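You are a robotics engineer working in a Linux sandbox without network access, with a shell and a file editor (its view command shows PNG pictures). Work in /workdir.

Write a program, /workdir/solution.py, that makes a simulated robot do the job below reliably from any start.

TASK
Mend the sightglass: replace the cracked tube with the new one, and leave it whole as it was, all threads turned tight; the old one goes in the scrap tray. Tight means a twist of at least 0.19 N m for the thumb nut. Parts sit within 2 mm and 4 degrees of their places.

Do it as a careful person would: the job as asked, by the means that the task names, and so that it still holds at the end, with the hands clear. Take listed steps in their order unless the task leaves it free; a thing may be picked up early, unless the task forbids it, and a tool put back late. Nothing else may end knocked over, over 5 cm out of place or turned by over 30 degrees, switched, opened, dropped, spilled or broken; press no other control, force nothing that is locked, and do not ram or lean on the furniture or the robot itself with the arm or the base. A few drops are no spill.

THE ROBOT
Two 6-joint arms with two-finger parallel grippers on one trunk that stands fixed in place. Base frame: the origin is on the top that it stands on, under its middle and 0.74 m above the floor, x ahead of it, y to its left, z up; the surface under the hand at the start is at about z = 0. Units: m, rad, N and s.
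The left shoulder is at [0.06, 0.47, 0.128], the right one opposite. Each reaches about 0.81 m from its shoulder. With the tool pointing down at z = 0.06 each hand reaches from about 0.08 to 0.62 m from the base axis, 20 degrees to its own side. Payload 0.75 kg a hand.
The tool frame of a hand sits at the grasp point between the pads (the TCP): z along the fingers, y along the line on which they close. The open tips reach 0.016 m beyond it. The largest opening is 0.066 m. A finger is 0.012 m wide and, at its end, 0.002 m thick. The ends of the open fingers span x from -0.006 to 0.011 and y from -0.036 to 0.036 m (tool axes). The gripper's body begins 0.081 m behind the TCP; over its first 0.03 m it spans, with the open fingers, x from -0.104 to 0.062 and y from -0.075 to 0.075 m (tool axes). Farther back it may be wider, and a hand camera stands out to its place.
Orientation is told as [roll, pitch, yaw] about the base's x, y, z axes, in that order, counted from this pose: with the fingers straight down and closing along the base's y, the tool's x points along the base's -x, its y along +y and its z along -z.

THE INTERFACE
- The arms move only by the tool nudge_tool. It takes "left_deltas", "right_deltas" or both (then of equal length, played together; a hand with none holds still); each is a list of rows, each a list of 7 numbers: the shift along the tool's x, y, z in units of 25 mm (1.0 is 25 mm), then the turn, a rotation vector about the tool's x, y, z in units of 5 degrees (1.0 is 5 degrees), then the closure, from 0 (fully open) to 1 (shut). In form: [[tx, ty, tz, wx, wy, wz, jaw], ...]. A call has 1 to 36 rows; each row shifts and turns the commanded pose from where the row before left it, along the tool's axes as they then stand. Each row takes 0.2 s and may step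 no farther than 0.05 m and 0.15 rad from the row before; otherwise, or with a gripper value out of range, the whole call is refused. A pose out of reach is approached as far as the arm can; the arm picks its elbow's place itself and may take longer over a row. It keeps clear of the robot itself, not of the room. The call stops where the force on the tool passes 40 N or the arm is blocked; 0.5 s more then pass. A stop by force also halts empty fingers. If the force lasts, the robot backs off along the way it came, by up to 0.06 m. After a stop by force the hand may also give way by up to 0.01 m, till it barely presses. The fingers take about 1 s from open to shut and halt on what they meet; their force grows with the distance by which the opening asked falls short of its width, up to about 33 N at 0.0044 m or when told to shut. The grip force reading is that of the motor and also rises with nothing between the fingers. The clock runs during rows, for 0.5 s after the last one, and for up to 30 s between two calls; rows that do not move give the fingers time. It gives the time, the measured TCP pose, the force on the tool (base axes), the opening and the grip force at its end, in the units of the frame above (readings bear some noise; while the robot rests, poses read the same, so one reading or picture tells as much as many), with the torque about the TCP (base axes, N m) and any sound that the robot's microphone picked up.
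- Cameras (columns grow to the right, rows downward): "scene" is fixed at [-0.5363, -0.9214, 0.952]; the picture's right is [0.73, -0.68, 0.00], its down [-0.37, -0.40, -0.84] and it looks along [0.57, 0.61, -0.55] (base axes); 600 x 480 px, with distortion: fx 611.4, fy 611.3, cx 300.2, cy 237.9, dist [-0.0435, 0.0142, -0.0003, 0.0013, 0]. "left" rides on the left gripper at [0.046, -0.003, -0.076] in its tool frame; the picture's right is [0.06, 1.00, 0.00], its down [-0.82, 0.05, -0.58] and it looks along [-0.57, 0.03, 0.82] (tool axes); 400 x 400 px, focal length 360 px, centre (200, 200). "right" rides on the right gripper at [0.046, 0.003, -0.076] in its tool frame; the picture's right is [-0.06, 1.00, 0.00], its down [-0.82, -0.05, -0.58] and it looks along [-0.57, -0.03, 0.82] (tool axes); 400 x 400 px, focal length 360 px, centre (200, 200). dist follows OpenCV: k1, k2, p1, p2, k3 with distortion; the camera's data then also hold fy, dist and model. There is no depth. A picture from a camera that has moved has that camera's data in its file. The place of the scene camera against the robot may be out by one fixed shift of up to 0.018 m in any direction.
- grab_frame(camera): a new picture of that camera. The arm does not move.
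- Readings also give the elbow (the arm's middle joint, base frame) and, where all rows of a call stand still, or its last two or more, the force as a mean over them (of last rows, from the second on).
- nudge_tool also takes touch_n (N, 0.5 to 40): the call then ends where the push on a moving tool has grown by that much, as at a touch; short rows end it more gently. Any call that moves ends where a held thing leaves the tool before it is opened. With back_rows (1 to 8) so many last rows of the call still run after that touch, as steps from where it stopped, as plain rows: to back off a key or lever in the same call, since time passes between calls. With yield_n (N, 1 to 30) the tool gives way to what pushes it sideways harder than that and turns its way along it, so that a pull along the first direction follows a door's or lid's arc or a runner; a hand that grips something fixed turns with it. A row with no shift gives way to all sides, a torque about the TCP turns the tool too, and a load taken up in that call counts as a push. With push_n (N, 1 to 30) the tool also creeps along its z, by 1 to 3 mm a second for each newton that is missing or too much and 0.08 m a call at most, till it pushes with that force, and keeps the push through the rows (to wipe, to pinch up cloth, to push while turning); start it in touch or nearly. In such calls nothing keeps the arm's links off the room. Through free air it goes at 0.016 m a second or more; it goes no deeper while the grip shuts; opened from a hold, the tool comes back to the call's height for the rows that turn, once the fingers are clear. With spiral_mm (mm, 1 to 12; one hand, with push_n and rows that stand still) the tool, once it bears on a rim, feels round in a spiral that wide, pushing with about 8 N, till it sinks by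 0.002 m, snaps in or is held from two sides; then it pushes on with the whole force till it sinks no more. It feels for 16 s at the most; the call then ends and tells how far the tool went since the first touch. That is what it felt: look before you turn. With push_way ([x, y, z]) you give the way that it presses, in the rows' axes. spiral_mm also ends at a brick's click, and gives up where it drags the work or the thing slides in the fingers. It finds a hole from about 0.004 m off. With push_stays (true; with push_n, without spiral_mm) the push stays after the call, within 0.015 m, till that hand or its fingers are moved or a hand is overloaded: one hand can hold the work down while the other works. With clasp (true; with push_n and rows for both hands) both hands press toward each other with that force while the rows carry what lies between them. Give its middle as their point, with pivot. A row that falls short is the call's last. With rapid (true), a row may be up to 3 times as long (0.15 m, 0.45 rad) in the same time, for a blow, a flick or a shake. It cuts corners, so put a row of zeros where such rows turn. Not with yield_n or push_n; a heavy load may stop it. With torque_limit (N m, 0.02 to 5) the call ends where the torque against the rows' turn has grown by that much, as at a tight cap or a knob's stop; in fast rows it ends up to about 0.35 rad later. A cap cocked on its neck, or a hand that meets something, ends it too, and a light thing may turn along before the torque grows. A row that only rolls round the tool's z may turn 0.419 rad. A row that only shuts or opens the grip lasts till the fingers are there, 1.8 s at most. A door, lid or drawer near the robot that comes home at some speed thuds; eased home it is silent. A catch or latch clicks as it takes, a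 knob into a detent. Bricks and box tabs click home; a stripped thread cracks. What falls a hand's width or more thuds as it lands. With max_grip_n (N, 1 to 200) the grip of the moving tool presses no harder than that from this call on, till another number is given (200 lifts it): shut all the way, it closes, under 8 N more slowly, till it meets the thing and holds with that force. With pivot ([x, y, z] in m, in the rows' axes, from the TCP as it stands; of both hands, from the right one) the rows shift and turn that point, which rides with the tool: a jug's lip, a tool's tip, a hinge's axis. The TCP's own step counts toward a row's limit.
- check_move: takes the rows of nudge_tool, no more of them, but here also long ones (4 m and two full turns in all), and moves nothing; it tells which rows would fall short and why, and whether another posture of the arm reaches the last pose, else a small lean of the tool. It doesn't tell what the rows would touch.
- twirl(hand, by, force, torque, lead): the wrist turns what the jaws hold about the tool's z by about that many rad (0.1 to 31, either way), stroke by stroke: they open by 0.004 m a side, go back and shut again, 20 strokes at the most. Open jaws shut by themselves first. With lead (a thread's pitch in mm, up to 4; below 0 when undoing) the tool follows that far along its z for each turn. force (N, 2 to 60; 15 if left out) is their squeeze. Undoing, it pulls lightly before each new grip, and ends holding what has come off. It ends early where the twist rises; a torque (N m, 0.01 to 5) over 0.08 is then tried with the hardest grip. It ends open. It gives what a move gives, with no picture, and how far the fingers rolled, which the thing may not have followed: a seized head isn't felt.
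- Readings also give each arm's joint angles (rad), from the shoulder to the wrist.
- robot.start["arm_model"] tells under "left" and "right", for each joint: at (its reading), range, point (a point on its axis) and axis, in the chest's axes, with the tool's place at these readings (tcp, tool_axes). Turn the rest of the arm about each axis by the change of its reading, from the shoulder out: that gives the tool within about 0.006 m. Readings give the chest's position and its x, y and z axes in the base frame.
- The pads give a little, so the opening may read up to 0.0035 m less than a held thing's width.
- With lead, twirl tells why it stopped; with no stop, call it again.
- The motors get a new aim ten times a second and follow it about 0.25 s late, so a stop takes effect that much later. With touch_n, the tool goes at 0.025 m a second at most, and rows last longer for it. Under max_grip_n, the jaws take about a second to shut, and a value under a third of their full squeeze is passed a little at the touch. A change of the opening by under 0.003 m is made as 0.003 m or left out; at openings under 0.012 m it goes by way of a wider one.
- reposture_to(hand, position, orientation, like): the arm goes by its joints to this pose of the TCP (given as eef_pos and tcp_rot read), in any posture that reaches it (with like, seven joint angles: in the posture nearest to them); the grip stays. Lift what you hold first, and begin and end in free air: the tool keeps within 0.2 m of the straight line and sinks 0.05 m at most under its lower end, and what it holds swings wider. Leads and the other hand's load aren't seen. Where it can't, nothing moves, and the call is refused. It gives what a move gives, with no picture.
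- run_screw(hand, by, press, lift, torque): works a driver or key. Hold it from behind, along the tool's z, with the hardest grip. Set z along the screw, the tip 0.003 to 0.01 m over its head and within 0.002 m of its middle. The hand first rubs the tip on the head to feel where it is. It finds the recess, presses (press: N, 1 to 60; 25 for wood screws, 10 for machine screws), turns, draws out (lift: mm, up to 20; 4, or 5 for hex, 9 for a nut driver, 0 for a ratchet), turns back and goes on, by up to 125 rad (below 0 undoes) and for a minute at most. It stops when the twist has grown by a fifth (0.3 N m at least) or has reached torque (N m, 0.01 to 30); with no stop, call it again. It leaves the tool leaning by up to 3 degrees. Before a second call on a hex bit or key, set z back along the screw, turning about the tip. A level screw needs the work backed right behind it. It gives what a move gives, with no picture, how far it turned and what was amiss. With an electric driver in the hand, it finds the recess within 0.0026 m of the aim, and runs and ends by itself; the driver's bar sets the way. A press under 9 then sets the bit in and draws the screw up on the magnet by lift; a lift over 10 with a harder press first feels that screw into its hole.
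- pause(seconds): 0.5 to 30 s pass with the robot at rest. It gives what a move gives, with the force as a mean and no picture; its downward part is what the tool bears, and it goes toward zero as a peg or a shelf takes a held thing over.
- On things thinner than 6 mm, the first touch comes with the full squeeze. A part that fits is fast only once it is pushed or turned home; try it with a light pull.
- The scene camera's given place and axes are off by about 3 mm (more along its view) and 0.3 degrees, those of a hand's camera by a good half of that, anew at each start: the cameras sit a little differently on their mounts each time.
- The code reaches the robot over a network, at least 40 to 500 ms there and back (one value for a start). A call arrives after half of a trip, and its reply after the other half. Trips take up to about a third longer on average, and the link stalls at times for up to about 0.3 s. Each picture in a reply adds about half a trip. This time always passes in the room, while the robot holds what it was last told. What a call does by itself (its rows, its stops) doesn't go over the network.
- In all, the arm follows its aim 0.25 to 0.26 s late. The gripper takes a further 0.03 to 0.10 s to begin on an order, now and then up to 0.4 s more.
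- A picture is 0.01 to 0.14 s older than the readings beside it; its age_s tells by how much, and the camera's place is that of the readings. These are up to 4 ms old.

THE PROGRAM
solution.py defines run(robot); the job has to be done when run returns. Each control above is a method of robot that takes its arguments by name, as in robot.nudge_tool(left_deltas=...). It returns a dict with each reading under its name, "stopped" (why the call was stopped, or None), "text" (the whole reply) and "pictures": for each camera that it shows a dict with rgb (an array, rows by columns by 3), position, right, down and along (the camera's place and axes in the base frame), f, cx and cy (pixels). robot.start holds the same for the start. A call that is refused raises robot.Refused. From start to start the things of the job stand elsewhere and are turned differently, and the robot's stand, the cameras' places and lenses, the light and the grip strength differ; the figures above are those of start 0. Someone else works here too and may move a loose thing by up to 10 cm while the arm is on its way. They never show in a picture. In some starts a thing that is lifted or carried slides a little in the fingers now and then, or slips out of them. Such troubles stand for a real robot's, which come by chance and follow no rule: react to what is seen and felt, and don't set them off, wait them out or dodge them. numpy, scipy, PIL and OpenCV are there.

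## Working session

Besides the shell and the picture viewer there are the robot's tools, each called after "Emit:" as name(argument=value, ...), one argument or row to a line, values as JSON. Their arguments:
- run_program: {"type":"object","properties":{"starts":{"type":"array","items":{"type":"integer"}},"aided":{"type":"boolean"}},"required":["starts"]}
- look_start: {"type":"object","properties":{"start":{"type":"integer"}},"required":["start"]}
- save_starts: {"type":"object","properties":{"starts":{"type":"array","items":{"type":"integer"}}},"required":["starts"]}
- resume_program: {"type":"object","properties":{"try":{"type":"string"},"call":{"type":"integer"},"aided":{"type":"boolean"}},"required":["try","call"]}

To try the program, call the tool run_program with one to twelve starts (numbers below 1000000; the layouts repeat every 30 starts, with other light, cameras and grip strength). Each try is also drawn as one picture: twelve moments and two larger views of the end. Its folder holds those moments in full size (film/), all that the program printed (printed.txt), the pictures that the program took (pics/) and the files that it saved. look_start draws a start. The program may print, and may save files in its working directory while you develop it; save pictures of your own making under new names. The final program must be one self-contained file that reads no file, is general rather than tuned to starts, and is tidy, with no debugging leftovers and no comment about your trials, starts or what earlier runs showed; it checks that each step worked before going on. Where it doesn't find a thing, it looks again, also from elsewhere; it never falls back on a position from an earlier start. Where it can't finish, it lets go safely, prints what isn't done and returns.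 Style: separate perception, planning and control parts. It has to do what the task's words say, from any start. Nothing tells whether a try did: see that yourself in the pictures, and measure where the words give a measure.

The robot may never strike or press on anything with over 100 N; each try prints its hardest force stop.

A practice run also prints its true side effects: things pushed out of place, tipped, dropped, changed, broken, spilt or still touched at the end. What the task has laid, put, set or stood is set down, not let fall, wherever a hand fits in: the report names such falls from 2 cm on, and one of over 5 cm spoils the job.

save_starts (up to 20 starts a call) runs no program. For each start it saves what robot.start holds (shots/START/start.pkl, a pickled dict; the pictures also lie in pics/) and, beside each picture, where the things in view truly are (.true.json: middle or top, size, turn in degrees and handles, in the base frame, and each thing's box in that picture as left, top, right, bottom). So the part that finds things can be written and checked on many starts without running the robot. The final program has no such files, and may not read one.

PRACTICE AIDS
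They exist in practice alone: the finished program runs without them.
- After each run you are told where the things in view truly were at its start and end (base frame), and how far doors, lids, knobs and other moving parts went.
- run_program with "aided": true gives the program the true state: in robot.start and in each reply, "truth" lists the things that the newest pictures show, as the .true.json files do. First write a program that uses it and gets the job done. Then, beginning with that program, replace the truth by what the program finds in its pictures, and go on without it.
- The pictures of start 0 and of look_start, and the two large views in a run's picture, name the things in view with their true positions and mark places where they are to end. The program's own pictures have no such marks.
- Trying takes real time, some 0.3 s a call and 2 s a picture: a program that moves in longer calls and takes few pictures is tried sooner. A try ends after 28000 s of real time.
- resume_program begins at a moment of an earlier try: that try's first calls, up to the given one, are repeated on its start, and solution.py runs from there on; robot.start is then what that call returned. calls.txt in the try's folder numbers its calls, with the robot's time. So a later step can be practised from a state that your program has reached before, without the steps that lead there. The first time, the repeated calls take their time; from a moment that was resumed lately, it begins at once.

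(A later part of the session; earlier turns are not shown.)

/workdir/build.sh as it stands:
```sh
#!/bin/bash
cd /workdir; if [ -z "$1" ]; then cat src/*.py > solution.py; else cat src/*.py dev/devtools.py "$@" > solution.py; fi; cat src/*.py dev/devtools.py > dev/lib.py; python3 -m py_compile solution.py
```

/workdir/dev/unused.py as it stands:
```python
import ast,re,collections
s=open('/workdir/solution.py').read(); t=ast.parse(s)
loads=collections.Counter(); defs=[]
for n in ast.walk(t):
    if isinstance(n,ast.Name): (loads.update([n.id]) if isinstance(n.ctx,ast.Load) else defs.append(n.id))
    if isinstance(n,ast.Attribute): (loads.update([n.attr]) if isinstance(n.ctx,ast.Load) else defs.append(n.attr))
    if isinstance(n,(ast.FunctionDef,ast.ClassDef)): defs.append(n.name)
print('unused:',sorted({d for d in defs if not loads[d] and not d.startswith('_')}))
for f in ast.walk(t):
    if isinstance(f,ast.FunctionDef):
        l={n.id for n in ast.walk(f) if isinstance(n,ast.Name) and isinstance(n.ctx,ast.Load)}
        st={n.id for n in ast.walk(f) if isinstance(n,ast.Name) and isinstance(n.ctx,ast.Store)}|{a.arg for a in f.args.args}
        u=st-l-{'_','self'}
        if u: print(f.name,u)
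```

Emit:
resume_program(
  try="162_start365",
  call=483,
  aided=true,
)

```text
start 365: the program ran to its end; ended at 987 s after 80 calls; force stops 0; side effects: none; picture: runs/176_start365/film.png
truly, at the start (base frame, m): new tube middle [0.015, 0.102, 0.038], turned 33.0 degrees; top flange middle [0.17, 0.11, 0.152], turned -90.0 degrees; thumb nut middle [0.214, 0.11, 0.164], turned -90.0 degrees; thumb nut middle [0.148, 0.148, 0.164], turned -90.0 degrees; thumb nut middle [0.148, 0.072, 0.164], turned -90.0 degrees; cracked tube middle [0.17, 0.11, 0.099], turned -90.0 degrees; scrap tray top [0.198, -0.226, 0.004], turned -66.0 degrees; leaflet middle [0.453, 0.317, 0.133], turned -81.0 degrees; scrap tray middle [0.198, -0.226, 0.02], turned -66.0 degrees
truly, at the end (base frame, m): rubber seal middle [0.171, 0.109, 0.063], turned -91.0 degrees; new tube middle [0.171, 0.109, 0.099], turned 17.0 degrees; rubber seal middle [0.17, 0.11, 0.134], turned -74.0 degrees; top flange middle [0.17, 0.109, 0.153], turned -90.0 degrees; thumb nut middle [-0.026, 0.191, 0.018], turned -46.0 degrees; thumb nut middle [-0.046, 0.272, 0.018], turned -51.0 degrees; thumb nut middle [0.273, 0.384, 0.018], turned 43.0 degrees; cracked tube middle [0.307, -0.008, 0.038], turned -75.0 degrees; scrap tray top [0.198, -0.226, 0.004], turned -66.0 degrees; can bell middle [-0.1, 0.09, 0.015], turned -77.0 degrees; leaflet middle [0.453, 0.317, 0.133], turned -81.0 degrees; scrap tray middle [0.198, -0.226, 0.02], turned -66.0 degrees
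True
[424] CENTRE sees_seated upper seal [  0.88  -2.36 128.81] 0.81/202 handz 184.8 Fz-5 TRUE [0.171, 0.108] foot 0.129 tilt 180
[428] CENTRE sees_seated upper seal [  0.49  -2.12 129.13] 0.83/198 handz 194.0 Fz-3 TRUE [0.171, 0.108] foot 0.129 tilt 180
[439] grasp ['upper seal'] True t895 p [172.91  83.35 153.52] yaw-150  w5.5 Fz-0 Tz-0.01 TRUE [0.171, 0.106] foot 0.129 tilt 175
[441] CENTRE centre_tube new tube [ 1.02 -1.47 61.46] 0.77/125 handz 153.7 Fz0 TRUE [0.171, 0.108] foot 0.061 tilt 1
[446] CENTRE centre_tube new tube [ 1.33 -1.17 61.92] 0.81/129 handz 154.9 Fz2 TRUE [0.171, 0.109] foot 0.061 tilt 0
[450] CENTRE centre_tube new tube [ 1.29 -1.1  61.97] 0.79/130 handz 153.6 Fz-2 TRUE [0.171, 0.109] foot 0.061 tilt 0
[453] CENTRE centre_tube new tube [ 1.27 -1.05 62.35] 0.77/132 handz 154.5 Fz1 TRUE [0.17, 0.109] foot 0.061 tilt 1
[460] CENTRE sees_seated upper seal [ -0.06  -0.35 129.34] 0.83/197 handz 194.9 Fz-3 TRUE [0.17, 0.11] foot 0.129 tilt 180
[460] TRUE tube [('rubber seal', [0.171, 0.109, 0.063]), ('new tube', [0.171, 0.109, 0.099]), ('rubber seal', [0.17, 0.11, 0.134])]
[460] ===== put_flange_on
[470] grasp ['top flange'] True t939 p [189.23 289.28  35.46] yaw-1  w48.0 Fz8 Tz0.05 TRUE [0.193, 0.292] foot 0.0 tilt 0
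[503] CENTRE sees_seated top flange [  0.22  -0.89 135.74] 0.81/239 handz 210.2 Fz-6 TRUE [0.17, 0.109] foot 0.135 tilt 1
[503] TRUE tube [('rubber seal', [0.171, 0.109, 0.063]), ('new tube', [0.171, 0.109, 0.099]), ('rubber seal', [0.17, 0.11, 0.134])]
```

```bash
cd /workdir; ./build.sh; awk 'length>100' solution.py; python3 dev/unused.py; grep -nE 'truth|pickle|say\(|open\(' solution.py; python3 -m pyflakes solution.py 2>/dev/null; python3 -c "import solution"; cp solution.py dev/solution_v7.py; rm -rf dev/src_v7; cp -r src dev/src_v7; wc -l solution.py
```

```text
unused: []
2412 solution.py
```

Emit:
run_program(
  starts=[369,370,371,372,373,374,375,376,377,378,379,380],
)

```text
start 369: the program ran to its end; ended at 1246 s after 791 calls; force stops 0; side effects: none; picture: runs/177_start369/film.png
truly, at the start (base frame, m): rubber seal middle [0.17, 0.11, 0.063], turned -90.0 degrees; new tube middle [0.264, 0.258, 0.038], turned 98.0 degrees; top flange middle [0.17, 0.11, 0.152], turned -90.0 degrees; thumb nut middle [0.214, 0.11, 0.164], turned -90.0 degrees; thumb nut middle [0.148, 0.148, 0.164], turned -90.0 degrees; thumb nut middle [0.148, 0.072, 0.164], turned -90.0 degrees; cracked tube middle [0.17, 0.11, 0.099], turned -90.0 degrees; scrap tray top [0.294, -0.101, 0.004], turned -118.0 degrees; leaflet middle [0.437, 0.353, 0.133], turned -95.0 degrees
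truly, at the end (base frame, m): rubber seal middle [0.171, 0.109, 0.063], turned -87.0 degrees; new tube middle [0.17, 0.109, 0.099], turned 38.0 degrees; rubber seal middle [0.171, 0.109, 0.134], turned -119.0 degrees; top flange middle [0.171, 0.109, 0.153], turned -90.0 degrees; thumb nut middle [0.214, 0.11, 0.164], turned 127.0 degrees; thumb nut middle [0.148, 0.148, 0.164], turned 167.0 degrees; thumb nut middle [0.148, 0.072, 0.164], turned 126.0 degrees; cracked tube middle [0.296, -0.098, 0.042], turned -105.0 degrees; scrap tray top [0.294, -0.101, 0.004], turned -118.0 degrees; leaflet middle [0.437, 0.353, 0.133], turned -95.0 degrees
The sight glass is mended and the cracked tube is in the scrap tray.

start 370: the program ran to its end; ended at 1484 s after 988 calls; force stops 0; side effects: none; picture: runs/177_start370/film.png
truly, at the start (base frame, m): new tube middle [0.166, 0.23, 0.038], turned 153.0 degrees; top flange middle [0.17, 0.06, 0.152], turned -90.0 degrees; thumb nut middle [0.214, 0.06, 0.164], turned -90.0 degrees; thumb nut middle [0.148, 0.098, 0.164], turned -90.0 degrees; thumb nut middle [0.148, 0.022, 0.164], turned -90.0 degrees; cracked tube middle [0.17, 0.06, 0.099], turned -90.0 degrees; scrap tray top [0.083, -0.248, 0.004], turned -77.0 degrees; leaflet middle [0.398, 0.253, 0.133], turned -95.0 degrees; scrap tray middle [0.083, -0.248, 0.02], turned -77.0 degrees
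truly, at the end (base frame, m): new tube middle [0.17, 0.059, 0.099], turned -163.0 degrees; rubber seal middle [0.171, 0.059, 0.134], turned 39.0 degrees; top flange middle [0.17, 0.059, 0.152], turned -90.0 degrees; thumb nut middle [0.214, 0.06, 0.164], turned -72.0 degrees; thumb nut middle [0.148, 0.098, 0.164], turned -41.0 degrees; thumb nut middle [0.148, 0.022, 0.164], turned -39.0 degrees; cracked tube middle [0.081, -0.246, 0.042], turned 149.0 degrees; leaflet middle [0.398, 0.253, 0.133], turned -95.0 degrees; scrap tray middle [0.083, -0.248, 0.02], turned -77.0 degrees
The sight glass is mended and the cracked tube is in the scrap tray.

start 371: the program ran to its end; ended at 840 s after 571 calls; force stops 0; side effects: none; picture: runs/177_start371/film.png
truly, at the start (base frame, m): rubber seal middle [0.17, 0.11, 0.063], turned -90.0 degrees; new tube middle [0.122, 0.29, 0.038], turned 110.0 degrees; top flange middle [0.17, 0.11, 0.152], turned -90.0 degrees; thumb nut middle [0.214, 0.11, 0.164], turned -90.0 degrees; thumb nut middle [0.148, 0.148, 0.164], turned -90.0 degrees; thumb nut middle [0.148, 0.072, 0.164], turned -90.0 degrees; cracked tube middle [0.17, 0.11, 0.099], turned -90.0 degrees; scrap tray top [0.247, -0.11, 0.004], turned -72.0 degrees; leaflet middle [0.494, 0.353, 0.133], turned -96.0 degrees
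truly, at the end (base frame, m): rubber seal middle [0.171, 0.11, 0.063], turned -90.0 degrees; new tube middle [0.171, 0.11, 0.099], turned 110.0 degrees; top flange middle [0.17, 0.109, 0.153], turned -90.0 degrees; thumb nut middle [0.183, 0.389, 0.013], turned 73.0 degrees; thumb nut middle [-0.106, 0.285, 0.018], turned -45.0 degrees; thumb nut middle [0.328, 0.062, 0.018], turned -94.0 degrees; cracked tube middle [0.115, -0.066, 0.038], turned -106.0 degrees; scrap tray top [0.247, -0.11, 0.004], turned -72.0 degrees; leaflet middle [0.494, 0.353, 0.133], turned -96.0 degrees
Stopped: the left hand has no room to get there.
Not done: put nuts on, tighten nuts, scrap tube

start 372: the program ran to its end; ended at 1401 s after 906 calls; force stops 0; side effects: none; picture: runs/177_start372/film.png
truly, at the start (base frame, m): rubber seal middle [0.17, 0.11, 0.063], turned -90.0 degrees; new tube middle [0.177, 0.243, 0.038], turned 141.0 degrees; top flange middle [0.17, 0.11, 0.152], turned -90.0 degrees; thumb nut middle [0.214, 0.11, 0.164], turned -90.0 degrees; thumb nut middle [0.148, 0.148, 0.164], turned -90.0 degrees; thumb nut middle [0.148, 0.072, 0.164], turned -90.0 degrees; cracked tube middle [0.17, 0.11, 0.099], turned -90.0 degrees; leaflet middle [0.402, 0.268, 0.133], turned -82.0 degrees; scrap tray middle [0.325, -0.191, 0.02], turned -52.0 degrees
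truly, at the end (base frame, m): rubber seal middle [0.17, 0.11, 0.063], turned -89.0 degrees; new tube middle [0.17, 0.11, 0.099], turned 66.0 degrees; rubber seal middle [0.17, 0.11, 0.134], turned -123.0 degrees; top flange middle [0.169, 0.11, 0.152], turned -90.0 degrees; thumb nut middle [0.214, 0.11, 0.164], turned -68.0 degrees; thumb nut middle [0.148, 0.148, 0.164], turned -92.0 degrees; thumb nut middle [0.148, 0.072, 0.164], turned -40.0 degrees; cracked tube middle [0.329, -0.19, 0.042], turned -121.0 degrees; leaflet middle [0.402, 0.268, 0.133], turned -82.0 degrees; scrap tray middle [0.325, -0.191, 0.02], turned -52.0 degrees
The sight glass is mended and the cracked tube is in the scrap tray.

start 373: the program ran to its end; ended at 1422 s after 897 calls; force stops 0; side effects: none; picture: runs/177_start373/film.png
truly, at the start (base frame, m): new tube middle [0.054, 0.109, 0.038], turned 137.0 degrees; top flange middle [0.17, 0.11, 0.152], turned -90.0 degrees; thumb nut middle [0.214, 0.11, 0.164], turned -90.0 degrees; thumb nut middle [0.148, 0.148, 0.164], turned -90.0 degrees; thumb nut middle [0.148, 0.072, 0.164], turned -90.0 degrees; cracked tube middle [0.17, 0.11, 0.099], turned -90.0 degrees; scrap tray top [0.212, -0.172, 0.004], turned -71.0 degrees; leaflet middle [0.374, 0.402, 0.133], turned -96.0 degrees; scrap tray middle [0.212, -0.172, 0.02], turned -71.0 degrees
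truly, at the end (base frame, m): new tube middle [0.17, 0.109, 0.099], turned -179.0 degrees; rubber seal middle [0.17, 0.11, 0.134], turned -121.0 degrees; top flange middle [0.17, 0.11, 0.152], turned -90.0 degrees; thumb nut middle [0.214, 0.11, 0.164], turned -56.0 degrees; thumb nut middle [0.148, 0.148, 0.164], turned -76.0 degrees; thumb nut middle [0.148, 0.072, 0.164], turned -37.0 degrees; cracked tube middle [0.211, -0.172, 0.042], turned -74.0 degrees; scrap tray top [0.213, -0.172, 0.004], turned -71.0 degrees; leaflet middle [0.374, 0.402, 0.133], turned -96.0 degrees; scrap tray middle [0.213, -0.172, 0.02], turned -71.0 degrees
The sight glass is mended and the cracked tube is in the scrap tray.

start 374: the program ran to its end; ended at 1614 s after 935 calls; force stops 0; side effects: none; picture: runs/177_start374/film.png
truly, at the start (base frame, m): new tube middle [0.132, 0.231, 0.038], turned -91.0 degrees; top flange middle [0.17, 0.11, 0.152], turned -90.0 degrees; thumb nut middle [0.214, 0.11, 0.164], turned -90.0 degrees; thumb nut middle [0.148, 0.148, 0.164], turned -90.0 degrees; thumb nut middle [0.148, 0.072, 0.164], turned -90.0 degrees; cracked tube middle [0.17, 0.11, 0.099], turned -90.0 degrees; scrap tray top [0.3, -0.199, 0.004], turned -69.0 degrees; leaflet middle [0.435, 0.189, 0.133], turned -83.0 degrees; scrap tray middle [0.3, -0.199, 0.02], turned -69.0 degrees
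truly, at the end (base frame, m): new tube middle [0.17, 0.11, 0.099], turned -106.0 degrees; rubber seal middle [0.17, 0.11, 0.134], turned -124.0 degrees; top flange middle [0.17, 0.109, 0.152], turned -90.0 degrees; thumb nut middle [0.214, 0.11, 0.164], turned -52.0 degrees; thumb nut middle [0.148, 0.148, 0.164], turned -38.0 degrees; thumb nut middle [0.148, 0.072, 0.164], turned -53.0 degrees; cracked tube middle [0.298, -0.198, 0.042], turned -108.0 degrees; leaflet middle [0.435, 0.189, 0.133], turned -83.0 degrees; scrap tray middle [0.3, -0.199, 0.02], turned -69.0 degrees
The sight glass is mended and the cracked tube is in the scrap tray.

start 375: the program ran to its end; ended at 1327 s after 875 calls; force stops 0; side effects: none; picture: runs/177_start375/film.png
truly, at the start (base frame, m): rubber seal middle [0.17, 0.11, 0.063], turned -90.0 degrees; new tube middle [0.248, 0.438, 0.038], turned 176.0 degrees; top flange middle [0.17, 0.11, 0.152], turned -90.0 degrees; thumb nut middle [0.214, 0.11, 0.164], turned -90.0 degrees; thumb nut middle [0.148, 0.148, 0.164], turned -90.0 degrees; thumb nut middle [0.148, 0.072, 0.164], turned -90.0 degrees; cracked tube middle [0.17, 0.11, 0.099], turned -90.0 degrees; scrap tray top [0.086, -0.194, 0.004], turned -64.0 degrees; leaflet middle [0.437, 0.276, 0.133], turned -108.0 degrees
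truly, at the end (base frame, m): rubber seal middle [0.17, 0.111, 0.063], turned -88.0 degrees; new tube middle [0.17, 0.11, 0.099], turned 132.0 degrees; rubber seal middle [0.17, 0.111, 0.134], turned -91.0 degrees; top flange middle [0.169, 0.111, 0.153], turned -90.0 degrees; thumb nut middle [0.214, 0.11, 0.164], turned 150.0 degrees; thumb nut middle [0.148, 0.148, 0.164], turned 170.0 degrees; thumb nut middle [0.148, 0.072, 0.164], turned -46.0 degrees; cracked tube middle [0.084, -0.192, 0.042], turned -119.0 degrees; scrap tray top [0.086, -0.194, 0.004], turned -64.0 degrees; leaflet middle [0.437, 0.276, 0.133], turned -108.0 degrees; scrap tray middle [0.086, -0.194, 0.02], turned -64.0 degrees
The sight glass is mended and the cracked tube is in the scrap tray.

start 376: the program ran to its end; ended at 1639 s after 933 calls; force stops 0; side effects: none; picture: runs/177_start376/film.png
truly, at the start (base frame, m): new tube middle [0.324, 0.223, 0.038], turned -162.0 degrees; top flange middle [0.17, 0.01, 0.152], turned -90.0 degrees; thumb nut middle [0.214, 0.01, 0.164], turned -90.0 degrees; thumb nut middle [0.148, 0.048, 0.164], turned -90.0 degrees; thumb nut middle [0.148, -0.028, 0.164], turned -90.0 degrees; cracked tube middle [0.17, 0.01, 0.099], turned -90.0 degrees; scrap tray top [0.135, -0.196, 0.004], turned -61.0 degrees; scrap tray middle [0.135, -0.196, 0.02], turned -61.0 degrees; leaflet middle [0.478, 0.268, 0.133], turned -88.0 degrees
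truly, at the end (base frame, m): new tube middle [0.17, 0.01, 0.099], turned -162.0 degrees; rubber seal middle [0.17, 0.01, 0.134], turned -103.0 degrees; top flange middle [0.17, 0.009, 0.152], turned -90.0 degrees; thumb nut middle [0.214, 0.01, 0.164], turned -40.0 degrees; thumb nut middle [0.148, 0.048, 0.164], turned -27.0 degrees; thumb nut middle [0.148, -0.028, 0.164], turned -158.0 degrees; cracked tube middle [0.135, -0.195, 0.042], turned -90.0 degrees; leaflet middle [0.478, 0.268, 0.133], turned -88.0 degrees; scrap tray middle [0.135, -0.196, 0.02], turned -61.0 degrees
The sight glass is mended and the cracked tube is in the scrap tray.

start 377: the program ran to its end; ended at 1380 s after 856 calls; force stops 0; side effects: none; picture: runs/177_start377/film.png
truly, at the start (base frame, m): rubber seal middle [0.17, 0.11, 0.063], turned -90.0 degrees; new tube middle [0.189, 0.287, 0.038], turned -165.0 degrees; top flange middle [0.17, 0.11, 0.152], turned -90.0 degrees; thumb nut middle [0.214, 0.11, 0.164], turned -90.0 degrees; thumb nut middle [0.148, 0.148, 0.164], turned -90.0 degrees; thumb nut middle [0.148, 0.072, 0.164], turned -90.0 degrees; cracked tube middle [0.17, 0.11, 0.099], turned -90.0 degrees; scrap tray top [0.324, -0.083, 0.004], turned -74.0 degrees; leaflet middle [0.365, 0.287, 0.133], turned -84.0 degrees
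truly, at the end (base frame, m): rubber seal middle [0.17, 0.11, 0.063], turned -89.0 degrees; new tube middle [0.171, 0.11, 0.099], turned -179.0 degrees; rubber seal middle [0.171, 0.11, 0.134], turned -118.0 degrees; top flange middle [0.171, 0.11, 0.152], turned -90.0 degrees; thumb nut middle [0.214, 0.11, 0.164], turned -86.0 degrees; thumb nut middle [0.148, 0.148, 0.164], turned -153.0 degrees; thumb nut middle [0.148, 0.072, 0.164], turned -54.0 degrees; cracked tube middle [0.325, -0.085, 0.042], turned -120.0 degrees; scrap tray top [0.324, -0.083, 0.004], turned -74.0 degrees; leaflet middle [0.365, 0.287, 0.133], turned -84.0 degrees
The sight glass is mended and the cracked tube is in the scrap tray.

start 378: the program ran to its end; ended at 672 s after 366 calls; force stops 0; side effects: none; picture: runs/177_start378/film.png
truly, at the start (base frame, m): new tube middle [0.065, 0.303, 0.038], turned 127.0 degrees; top flange middle [0.12, 0.11, 0.152], turned -90.0 degrees; thumb nut middle [0.164, 0.11, 0.164], turned -90.0 degrees; thumb nut middle [0.098, 0.148, 0.164], turned -90.0 degrees; thumb nut middle [0.098, 0.072, 0.164], turned -90.0 degrees; cracked tube middle [0.12, 0.11, 0.099], turned -90.0 degrees; scrap tray top [0.261, -0.081, 0.004], turned -124.0 degrees; leaflet middle [0.375, 0.312, 0.133], turned -75.0 degrees
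truly, at the end (base frame, m): rubber seal middle [0.121, 0.111, 0.064], turned -90.0 degrees; new tube middle [0.127, 0.335, 0.022], turned 122.0 degrees; rubber seal middle [0.126, 0.249, 0.006], turned -77.0 degrees; top flange middle [-0.044, 0.239, 0.017], turned -90.0 degrees; thumb nut middle [-0.114, 0.341, 0.018], turned -79.0 degrees; thumb nut middle [0.196, 0.239, 0.018], turned 3.0 degrees; thumb nut middle [0.197, 0.299, 0.018], turned -122.0 degrees; cracked tube middle [0.156, -0.041, 0.038], turned -90.0 degrees; scrap tray top [0.261, -0.081, 0.004], turned -124.0 degrees; leaflet middle [0.375, 0.312, 0.133], turned -75.0 degrees
Stopped: the left hand has no room to get there.
Not done: put tube in, put seal on, put flange on, put nuts on, tighten nuts, scrap tube

start 379: the program ran to its end; ended at 925 s after 634 calls; force stops 0; side effects: none; picture: runs/177_start379/film.png
truly, at the start (base frame, m): new tube middle [0.18, 0.397, 0.038], turned 94.0 degrees; top flange middle [0.17, 0.11, 0.152], turned -90.0 degrees; thumb nut middle [0.214, 0.11, 0.164], turned -90.0 degrees; thumb nut middle [0.148, 0.148, 0.164], turned -90.0 degrees; thumb nut middle [0.148, 0.072, 0.164], turned -90.0 degrees; cracked tube middle [0.17, 0.11, 0.099], turned -90.0 degrees; scrap tray top [0.129, -0.194, 0.004], turned -79.0 degrees; leaflet middle [0.38, 0.432, 0.133], turned -79.0 degrees
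truly, at the end (base frame, m): rubber seal middle [0.169, 0.11, 0.063], turned -80.0 degrees; new tube middle [0.169, 0.111, 0.099], turned 18.0 degrees; rubber seal middle [0.177, 0.101, 0.132], turned -137.0 degrees; top flange middle [0.007, 0.238, 0.017], turned -75.0 degrees; thumb nut middle [0.199, 0.277, 0.018], turned 11.0 degrees; thumb nut middle [-0.104, 0.199, 0.018], turned -41.0 degrees; thumb nut middle [0.348, 0.097, 0.018], turned -63.0 degrees; cracked tube middle [0.257, -0.036, 0.038], turned -88.0 degrees; scrap tray top [0.129, -0.194, 0.004], turned -79.0 degrees; leaflet middle [0.38, 0.432, 0.133], turned -79.0 degrees; scrap tray middle [0.129, -0.194, 0.02], turned -79.0 degrees
Stopped: the upper seal could not be gripped.
Not done: put seal on, put flange on, put nuts on, tighten nuts, scrap tube

start 380: the program ran to its end; ended at 1678 s after 1023 calls; force stops 0; side effects: none; picture: runs/177_start380/film.png
truly, at the start (base frame, m): new tube middle [0.194, 0.357, 0.038], turned 37.0 degrees; top flange middle [0.17, 0.11, 0.152], turned -90.0 degrees; thumb nut middle [0.214, 0.11, 0.164], turned -90.0 degrees; thumb nut middle [0.148, 0.148, 0.164], turned -90.0 degrees; thumb nut middle [0.148, 0.072, 0.164], turned -90.0 degrees; cracked tube middle [0.17, 0.11, 0.099], turned -90.0 degrees; scrap tray top [0.219, -0.233, 0.004], turned -76.0 degrees; leaflet middle [0.42, 0.268, 0.133], turned -80.0 degrees; scrap tray middle [0.219, -0.233, 0.02], turned -76.0 degrees
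truly, at the end (base frame, m): rubber seal middle [0.17, 0.109, 0.064], turned -98.0 degrees; new tube middle [0.17, 0.11, 0.099], turned -8.0 degrees; rubber seal middle [0.17, 0.11, 0.135], turned -122.0 degrees; top flange middle [0.17, 0.109, 0.153], turned -90.0 degrees; thumb nut middle [0.214, 0.11, 0.164], turned 158.0 degrees; thumb nut middle [0.148, 0.148, 0.164], turned 100.0 degrees; thumb nut middle [0.148, 0.072, 0.164], turned -158.0 degrees; cracked tube middle [0.218, -0.235, 0.042], turned -135.0 degrees; leaflet middle [0.42, 0.268, 0.133], turned -80.0 degrees; scrap tray middle [0.219, -0.233, 0.02], turned -76.0 degrees
The sight glass is mended and the cracked tube is in the scrap tray.
```

```bash
cd /workdir; cat src/40_planning.py; for s in 371 378 379; do echo == $s; tail -32 runs/177_start$s/calls.txt | cut -c1-150; done
```

```text
# --------------------------------------------------------------------------------------
# Planning: room for the hands, routes, grips and places to put things
# --------------------------------------------------------------------------------------

ANY_YAW = np.arange(0, 360, 15) * DEG
CARRYING_HEIGHT = 0.095

# Grips for a part on its side: the hand's turn from the part's heading, and its lean.
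STRAIGHT = [(0, 0), (np.pi, 0)]
LEANING = [(0, 35 * DEG), (np.pi, -55 * DEG)]


class Unfinished(Exception):
    """A step that could not be done."""


class Unreachable(Unfinished):
    """A pose that the hand cannot get to."""


class Bench:
    """What stands where."""

    def __init__(self, hands):
        self.things = [Body(MAST, np.eye(4))]
        self.things += [Body(ARM_BASE, upright(*hand.chain.points[0, :2])) for hand in hands]
        self.bare_within = None
        self.snags = []

    def without(self, *things):
        return [thing for thing in self.things if thing not in things]

    def distances(self, points, *ignored):
        return np.min([thing.shape.distance(apply(inverse(thing.T), points))
                       for thing in self.without(*ignored)], axis=0)

    def clearance(self, points, *ignored):
        return self.distances(points, *ignored).min()

    def snags_near(self, T):
        """How often a hand has not got through to about this pose; the very pose counts twice."""
        steps = [gap(snag, T) for snag in self.snags]
        return sum(np.linalg.norm(step[:3]) < 0.01 and np.linalg.norm(step[3:]) < angle * DEG
                   for step in steps for angle in (5, 40))

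    def rule_out(self, spot):
        """Put nothing at this spot any more."""
        self.bare_within[np.linalg.norm(TABLE[:, :2] - spot[:2, 3], axis=1) < 0.035] = 0

    def free_places(self, part, centre, reach, step):
        """Places round centre where a part could stand without being in another thing."""
        places = grid(centre * (1, 1, 0), reach, step)
        return places[self.distances(places + (0, 0, 2 * MM), part) > 0.008]


def routes(bench, hand, goal, lift, trail):
    """Ways to goal, by lift higher than what is in the way asks for: direct, then detours.

    The last of them first go back along the hand's trail, which leads out of a tight corner.
    """
    hull = hand.hull()

    def room(T):
        return bench.clearance(apply(T, hull), hand.load)

    def lowest(T, margin):
        z = CARRYING_HEIGHT + T[2, 3] - apply(T, hull)[:, 2].min()
        while z < 0.33 and room(at_height(T, z)) < margin:
            z += 0.006
        return z

    counts = sorted({min(count, len(trail)) for count in (0, 3, 8, 16)})
    for count, margin, radius in product(counts, (0.014, 0.004), (np.inf, 0.3, 0.24, 0.18)):
        back = trail[::-1][:count]
        if not all(room(T) > 2 * MM for T in back):
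            return
        start = back[-1] if back else hand.T
        stations = [start]
        for corner in (hand.drawn_in(start, radius), hand.drawn_in(goal, radius), goal):
            corner = at_height(corner, start[2, 3])
            if np.abs(gap(stations[-1], corner)).max() > 1e-4:
                stations += hand.stations(stations[-1], corner, 0.022, 0.13)
        needs = ndimage.maximum_filter1d([lowest(T, margin) for T in stations], 3)
        needs[0], needs[-1] = max(needs[0], start[2, 3]), max(needs[-1], goal[2, 3])
        rising, falling = np.maximum.accumulate(needs), np.maximum.accumulate(needs[::-1])[::-1]
        apart = np.abs(np.subtract.outer(*[np.arange(len(needs))] * 2))
        heights = (np.minimum(rising, falling) - 0.015 * apart).max(1) + lift
        way = [at_height(T, z) for T, z in zip(stations, heights)]
        if min(map(room, way)) > min(0.01, room(way[0]), room(way[-1])) - 2 * MM:
            yield back + way + [goal]


def possible(bench, hand, T, hull, ignored, rise, room=0.0, spare=0.2):
    """Whether the hand has that much room at T, and can be lifted from there by rise.

    The arms keep off their outer sides, where no camera has looked.
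    """
    outward, points = hand.bearing(T) * np.sign(hand.chain.points[0, 1]), apply(T, hull)
    return (outward < 45 * DEG and abs(hand.roll_at(T)) < 2.7
            and min(0.73 - np.abs(points[:, 1]).max(), bench.clearance(points, *ignored)) > room
            and hand.reaches(raised(T, rise), spare))


def best_pose(bench, hand, poses, hull, ignored=(), rise=0.0, liked=None, work=np.eye(4)):
    """The pose with enough room, in line with the work, and near the liked or present heading."""
    def merit(T):
        if liked is None:
            turning = 0.002 * abs(hand.roll_at(T) - hand.roll_at(hand.T))
        else:
            turning = 0.01 * abs(wrapped(heading(T) - liked))
        return (min(bench.clearance(apply(T, hull), *ignored), 0.025)
                - turning - 0.1 * tilt(inverse(work) @ T) - 0.04 * bench.snags_near(T))

    poses = sorted(poses, key=merit, reverse=True)
    for margin, spare in ((0.02, 0.2), (0.005, 0.06)):
        for T in poses:
            if (possible(bench, hand, T, hull, ignored, rise, spare=spare)
                    and hand.keeps_clear(T, margin)):
                return T
    raise Unreachable(f"the {hand.side} hand has no room to get there")


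def table_grips(part):
    """The poses for gripping a part on the table: straight down, or leaning for more reach."""
    if part.toppled:
        return part.side_grips(part.T, STRAIGHT if part.shape is OLD_TUBE else LEANING + STRAIGHT)
    yaws = heading(part.T) + THIRDS if part.shape is FLANGE else ANY_YAW
    leans = [0, -15, -30, 20, 35] + ([] if part.shape is UPPER_SEAL else [-45, -55])
    return [part.grip_pose(yaw, lean=lean * DEG) for lean in leans for yaw in yaws]


def placings(bench, hand, spot):
    """The poses for standing the load at a spot; what is held crosswise is laid there instead.

    Unless it is the cracked tube, it is laid so that a leaning hand can take it and stand it up.
    """
    part = hand.load
    if tilt(part.hold) < 65 * DEG:
        return [part.held_pose(yaw, spot) for yaw in ANY_YAW]
    rests = [spot @ upright(0, 0, 0, yaw) @ ON_ITS_SIDE[part.shape] for yaw in ANY_YAW]
    hull = swept_hull(part.opening)
    return [rest @ inverse(part.hold) for rest in rests if part.shape is OLD_TUBE
            or any(possible(bench, hand, T, hull, [part], CARRYING_HEIGHT, 0.01)
                   for T in part.side_grips(rest, LEANING))]


def quarter_turn(T, yaw):
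    """The poses that take a corner of the fingertips through a quarter turn about a place."""
    return [pointing_down(T[:3, 3], yaw) @ pose(axes=rot((0, lean, 0))) @ pose((-0.009, 0, -0.015))
            for lean in np.linspace(-55, 35, 7) * DEG]


def turning_yaw(bench, hand, part, spot, room):
    """A heading at which the hand has that much room to stand a seal on its edge, or None.

    Headed straight away from its base, the wrist would have to pass its stretched pose.
    """
    hull = swept_hull(JAW_TRAVEL)
    for yaw in hand.bearing(spot) + ANY_YAW[2:-1]:
        poses = (quarter_turn(at_height(spot, 0.0055), yaw)[:1]
                 + quarter_turn(at_height(spot, 0.025), yaw)[3::3])
        landing = spot[:3, 3] + 0.028 * direction(yaw) + part.shape.hull()
        if (bench.clearance(landing, part) > room / 2
                and all(possible(bench, hand, T, hull, [part], 0.06, room, 0.1 + 5 * room)
                        for T in poses)
                and all(hand.keeps_clear(T, 0.015 + room) for T in poses)):
            return yaw
    return None


def turning_spot(bench, hand, part):
    """A bare place close to a seal, with room to stand it on its edge and tip it over."""
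    places = TABLE[(bench.bare_within > 0.04) & (bench.distances(TABLE, part) > 0.045)]
    spots = [pose(place) for place in places if 0.21 < hand.radius(pose(place)) < 0.5]
    spots.sort(key=lambda spot: np.linalg.norm(gap(spot, part.T)[:3]))
    for room, spot in [*product([0.018], spots[::3]), *product([0.007], spots)]:
        if turning_yaw(bench, hand, part, spot, room) is not None:
            return spot
    raise Unfinished(f"there is no room to turn the {part.name} over")


def vantage(bench, hand, place, height):
    """A pose from which the hand's camera has a free view of a place on the table."""
    place = place * (1, 1, 0)
    poses = [pointing_down(place + (0, 0, height) - 0.35 * height * direction(yaw), yaw)
             for yaw in ANY_YAW[::2]]
    screens = [(thing.shape, inverse(thing.T)) for thing in bench.things
               if thing.shape.distance(apply(inverse(thing.T), [place])) > 0.01]
    poses = [T for T in poses if not any(
        shape.hides(apply(back, [place]), (back @ T @ hand.calibration.mount)[:3, 3])
        for shape, back in screens)]
    return best_pose(bench, hand, poses, hand.hull())


def parking_spot(bench, giver, taker, part, near):
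    """A bare place close to near, where one hand can put the part down and one can take it."""
    hull, fingers = part.shape.hull(), hand_hull(JAW_TRAVEL)
    places = TABLE[bench.bare_within > np.hypot(*hull[:, :2].T).max() + 0.012]
    places = sorted(places, key=lambda place: np.linalg.norm(place[:2] - near[:2]))

    def has_room(hand, spot, leans, room):
        grips = (part.grip_pose(yaw, spot, lean) for lean in leans for yaw in ANY_YAW[::2])
        return sum(possible(bench, hand, T, fingers, [part], CARRYING_HEIGHT + 0.015, room / 2)
                   for T in grips) > 60 * room

    for room, nearest, farthest, leans in ((0.05, 0.22, 0.52, [0]), (0.03, 0.21, 0.53, [0]),
                                           (0.015, 0.18, 0.54, [0]),
                                           (0.015, 0.18, 0.6, [-15 * DEG, -30 * DEG])):
        for spot in map(pose, places):
            if (nearest < giver.radius(spot) < 0.54 and nearest < taker.radius(spot) < farthest
                    and bench.clearance(apply(spot, hull), part) > room
                    and has_room(giver, spot, [0], room) and has_room(taker, spot, leans, room)):
                return spot
    raise Unfinished(f"there is no free place for the {part.name}")
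== 371
540 795.2 s check_move
541 795.4 s check_move
542 799.8 s nudge_tool
543 799.9 s grab_frame
544 801.6 s nudge_tool
545 804.4 s nudge_tool
546 806.0 s nudge_tool
547 807.4 s nudge_tool
548 808.8 s nudge_tool
549 810.1 s nudge_tool
550 811.7 s nudge_tool
551 813.3 s nudge_tool
552 813.7 s check_move
553 813.8 s check_move
554 815.4 s nudge_tool
555 815.5 s grab_frame
556 817.2 s check_move
557 817.3 s check_move
558 820.1 s nudge_tool
559 820.2 s grab_frame
560 822.5 s check_move
561 822.6 s check_move
562 825.2 s nudge_tool
563 825.3 s grab_frame
564 827.6 s check_move
565 827.7 s check_move
566 830.9 s nudge_tool
567 831.0 s grab_frame
568 833.1 s check_move
569 837.9 s nudge_tool
570 838.0 s check_move
571 840.1 s nudge_tool
== 378
335 623.4 s nudge_tool
336 626.4 s nudge_tool
337 628.0 s nudge_tool
338 629.7 s nudge_tool
339 631.3 s nudge_tool
340 632.9 s nudge_tool
341 634.5 s nudge_tool
342 636.4 s nudge_tool
343 637.8 s nudge_tool
344 638.1 s check_move
345 638.5 s check_move
346 640.8 s nudge_tool
347 642.7 s nudge_tool
348 644.1 s nudge_tool
349 644.5 s check_move
350 647.9 s nudge_tool
351 648.2 s grab_frame
352 648.9 s check_move
353 652.5 s nudge_tool
354 652.8 s grab_frame
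355 653.9 s check_move
356 654.2 s check_move
357 658.6 s nudge_tool
358 658.9 s grab_frame
359 662.5 s check_move
360 662.8 s check_move
361 663.1 s check_move
362 663.4 s check_move
363 663.8 s check_move
364 669.0 s nudge_tool
365 669.3 s check_move
366 671.7 s nudge_tool
== 379
603 879.4 s check_move
604 881.0 s nudge_tool
605 881.1 s grab_frame
606 882.8 s nudge_tool
607 885.4 s nudge_tool
608 886.8 s nudge_tool
609 888.2 s nudge_tool
610 889.6 s nudge_tool
611 891.0 s nudge_tool
612 892.4 s nudge_tool
613 893.8 s nudge_tool
614 895.2 s nudge_tool
615 896.6 s nudge_tool
616 898.0 s nudge_tool
617 899.4 s nudge_tool
618 901.0 s nudge_tool
619 901.2 s check_move
620 901.3 s check_move
621 902.9 s nudge_tool
622 903.0 s grab_frame
623 904.7 s nudge_tool
624 907.1 s nudge_tool
625 908.7 s nudge_tool
626 910.0 s nudge_tool
627 911.4 s nudge_tool
628 912.8 s nudge_tool
629 914.3 s nudge_tool
630 915.9 s nudge_tool
631 916.1 s check_move
632 922.7 s nudge_tool
633 922.8 s check_move
634 925.0 s nudge_tool
```

View /workdir/runs/177_start371/film.png

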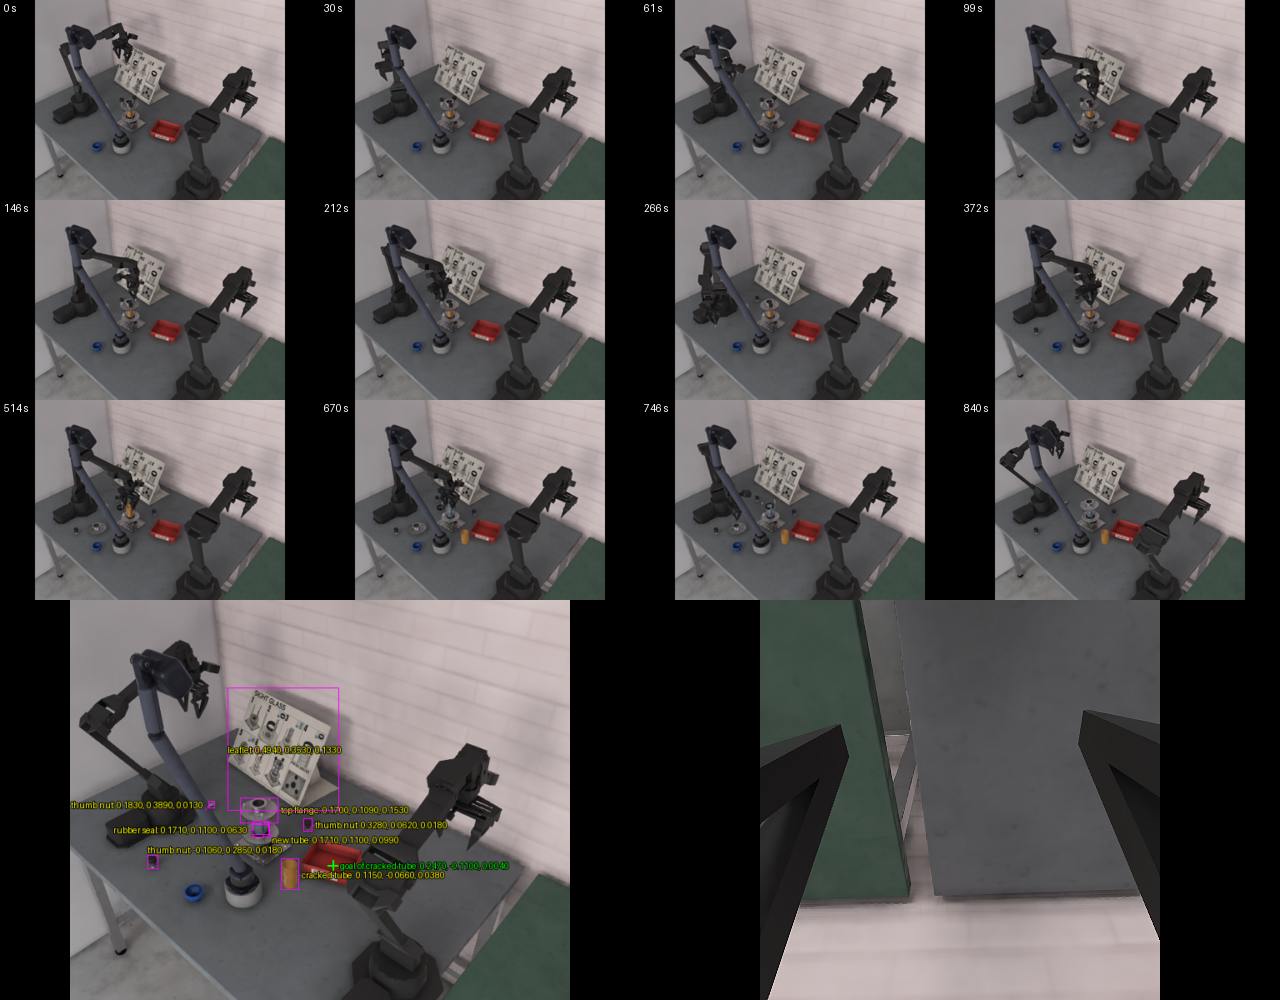

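View /workdir/runs/177_start378/film.png

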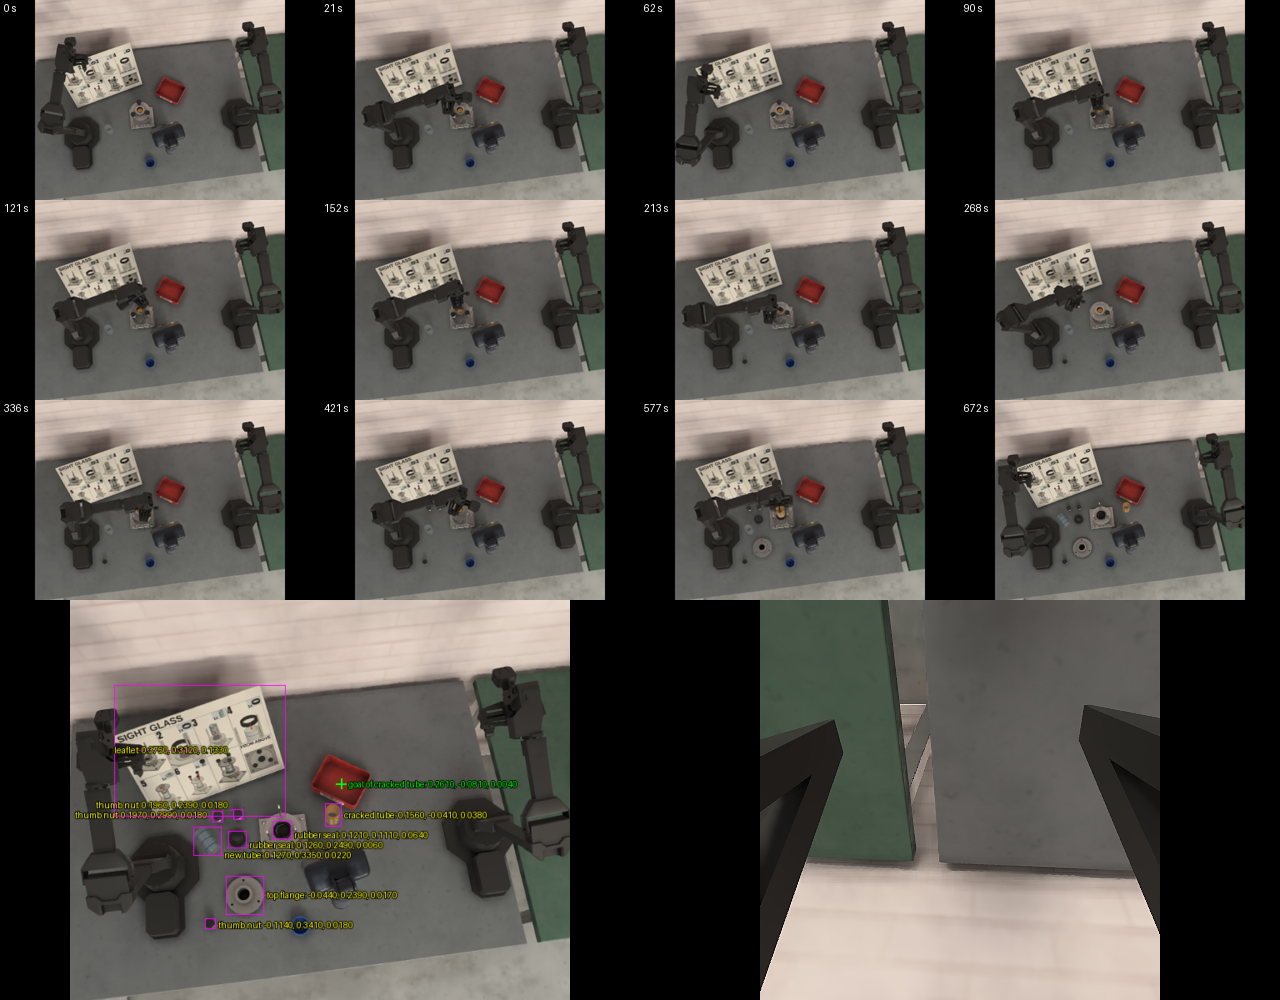

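```bash
cd /workdir; cat dev/sheet.py; for s in 371 378 379; do ls runs/177_start$s/pics | grep png | tail -16 | tr '\n' ' '; echo; done
python3 - <<'E'
import cv2,glob,numpy as np
rows=[]
for s,n in ((371,6),(378,6),(379,12)):
    f=sorted(glob.glob(f'runs/177_start{s}/pics/*left.png'),key=lambda p:int(p.split('/')[-1].split('_')[0]))[-n:]
    ims=[]
    for p in f:
        im=cv2.resize(cv2.imread(p),(260,260)); im=(255*(im/255.)**0.7).astype(np.uint8); cv2.putText(im,f'{s} '+p.split('/')[-1][:3],(3,15),0,.5,(0,255,255)); ims.append(im)
    for k in range(0,n,6): rows.append(np.hstack(ims[k:k+6]))
cv2.imwrite('/tmp/sheet.png',np.vstack(rows))
E
```

```text
import cv2,glob,numpy as np,sys
d,a,b=sys.argv[1],int(sys.argv[2]),int(sys.argv[3]); sz=int(sys.argv[4]) if len(sys.argv)>4 else 400
fs=[f for f in sorted(glob.glob('/workdir/runs/%s/pics/*_[lr]*.png'%d),key=lambda f:int(f.split('/')[-1].split('_')[0])) if a<=int(f.split('/')[-1].split('_')[0])<=b]
ims=[cv2.resize((255*(cv2.imread(f)/255.)**0.7).astype(np.uint8),(sz,sz)) for f in fs]
for im,f in zip(ims,fs): cv2.putText(im,f.split('/')[-1],(5,15),0,0.5,(0,255,255))
c=min(len(ims),1600//sz)
while len(ims)%c: ims.append(np.zeros_like(ims[0]))
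cv2.imwrite('/tmp/sheet.png',np.vstack([np.hstack(ims[k:k+c]) for k in range(0,len(ims),c)]))
486_left.png 490_left.png 499_left.png 506_left.png 510_left.png 522_left.png 539_left.png 543_left.png 547_left.png 564_left.png 588_left.png 592_left.png 604_left.png 608_left.png 612_left.png 617_left.png 
150_left.png 169_left.png 215_left.png 235_left.png 258_left.png 278_left.png 293_left.png 297_left.png 318_left.png 349_left.png 353_left.png 357_left.png 378_left.png 396_left.png 399_left.png 403_left.png 
536_left.png 544_left.png 548_left.png 552_left.png 556_left.png 560_left.png 571_left.png 578_left.png 582_left.png 593_left.png 622_left.png 630_left.png 634_left.png 639_left.png 656_left.png 673_left.png 
```

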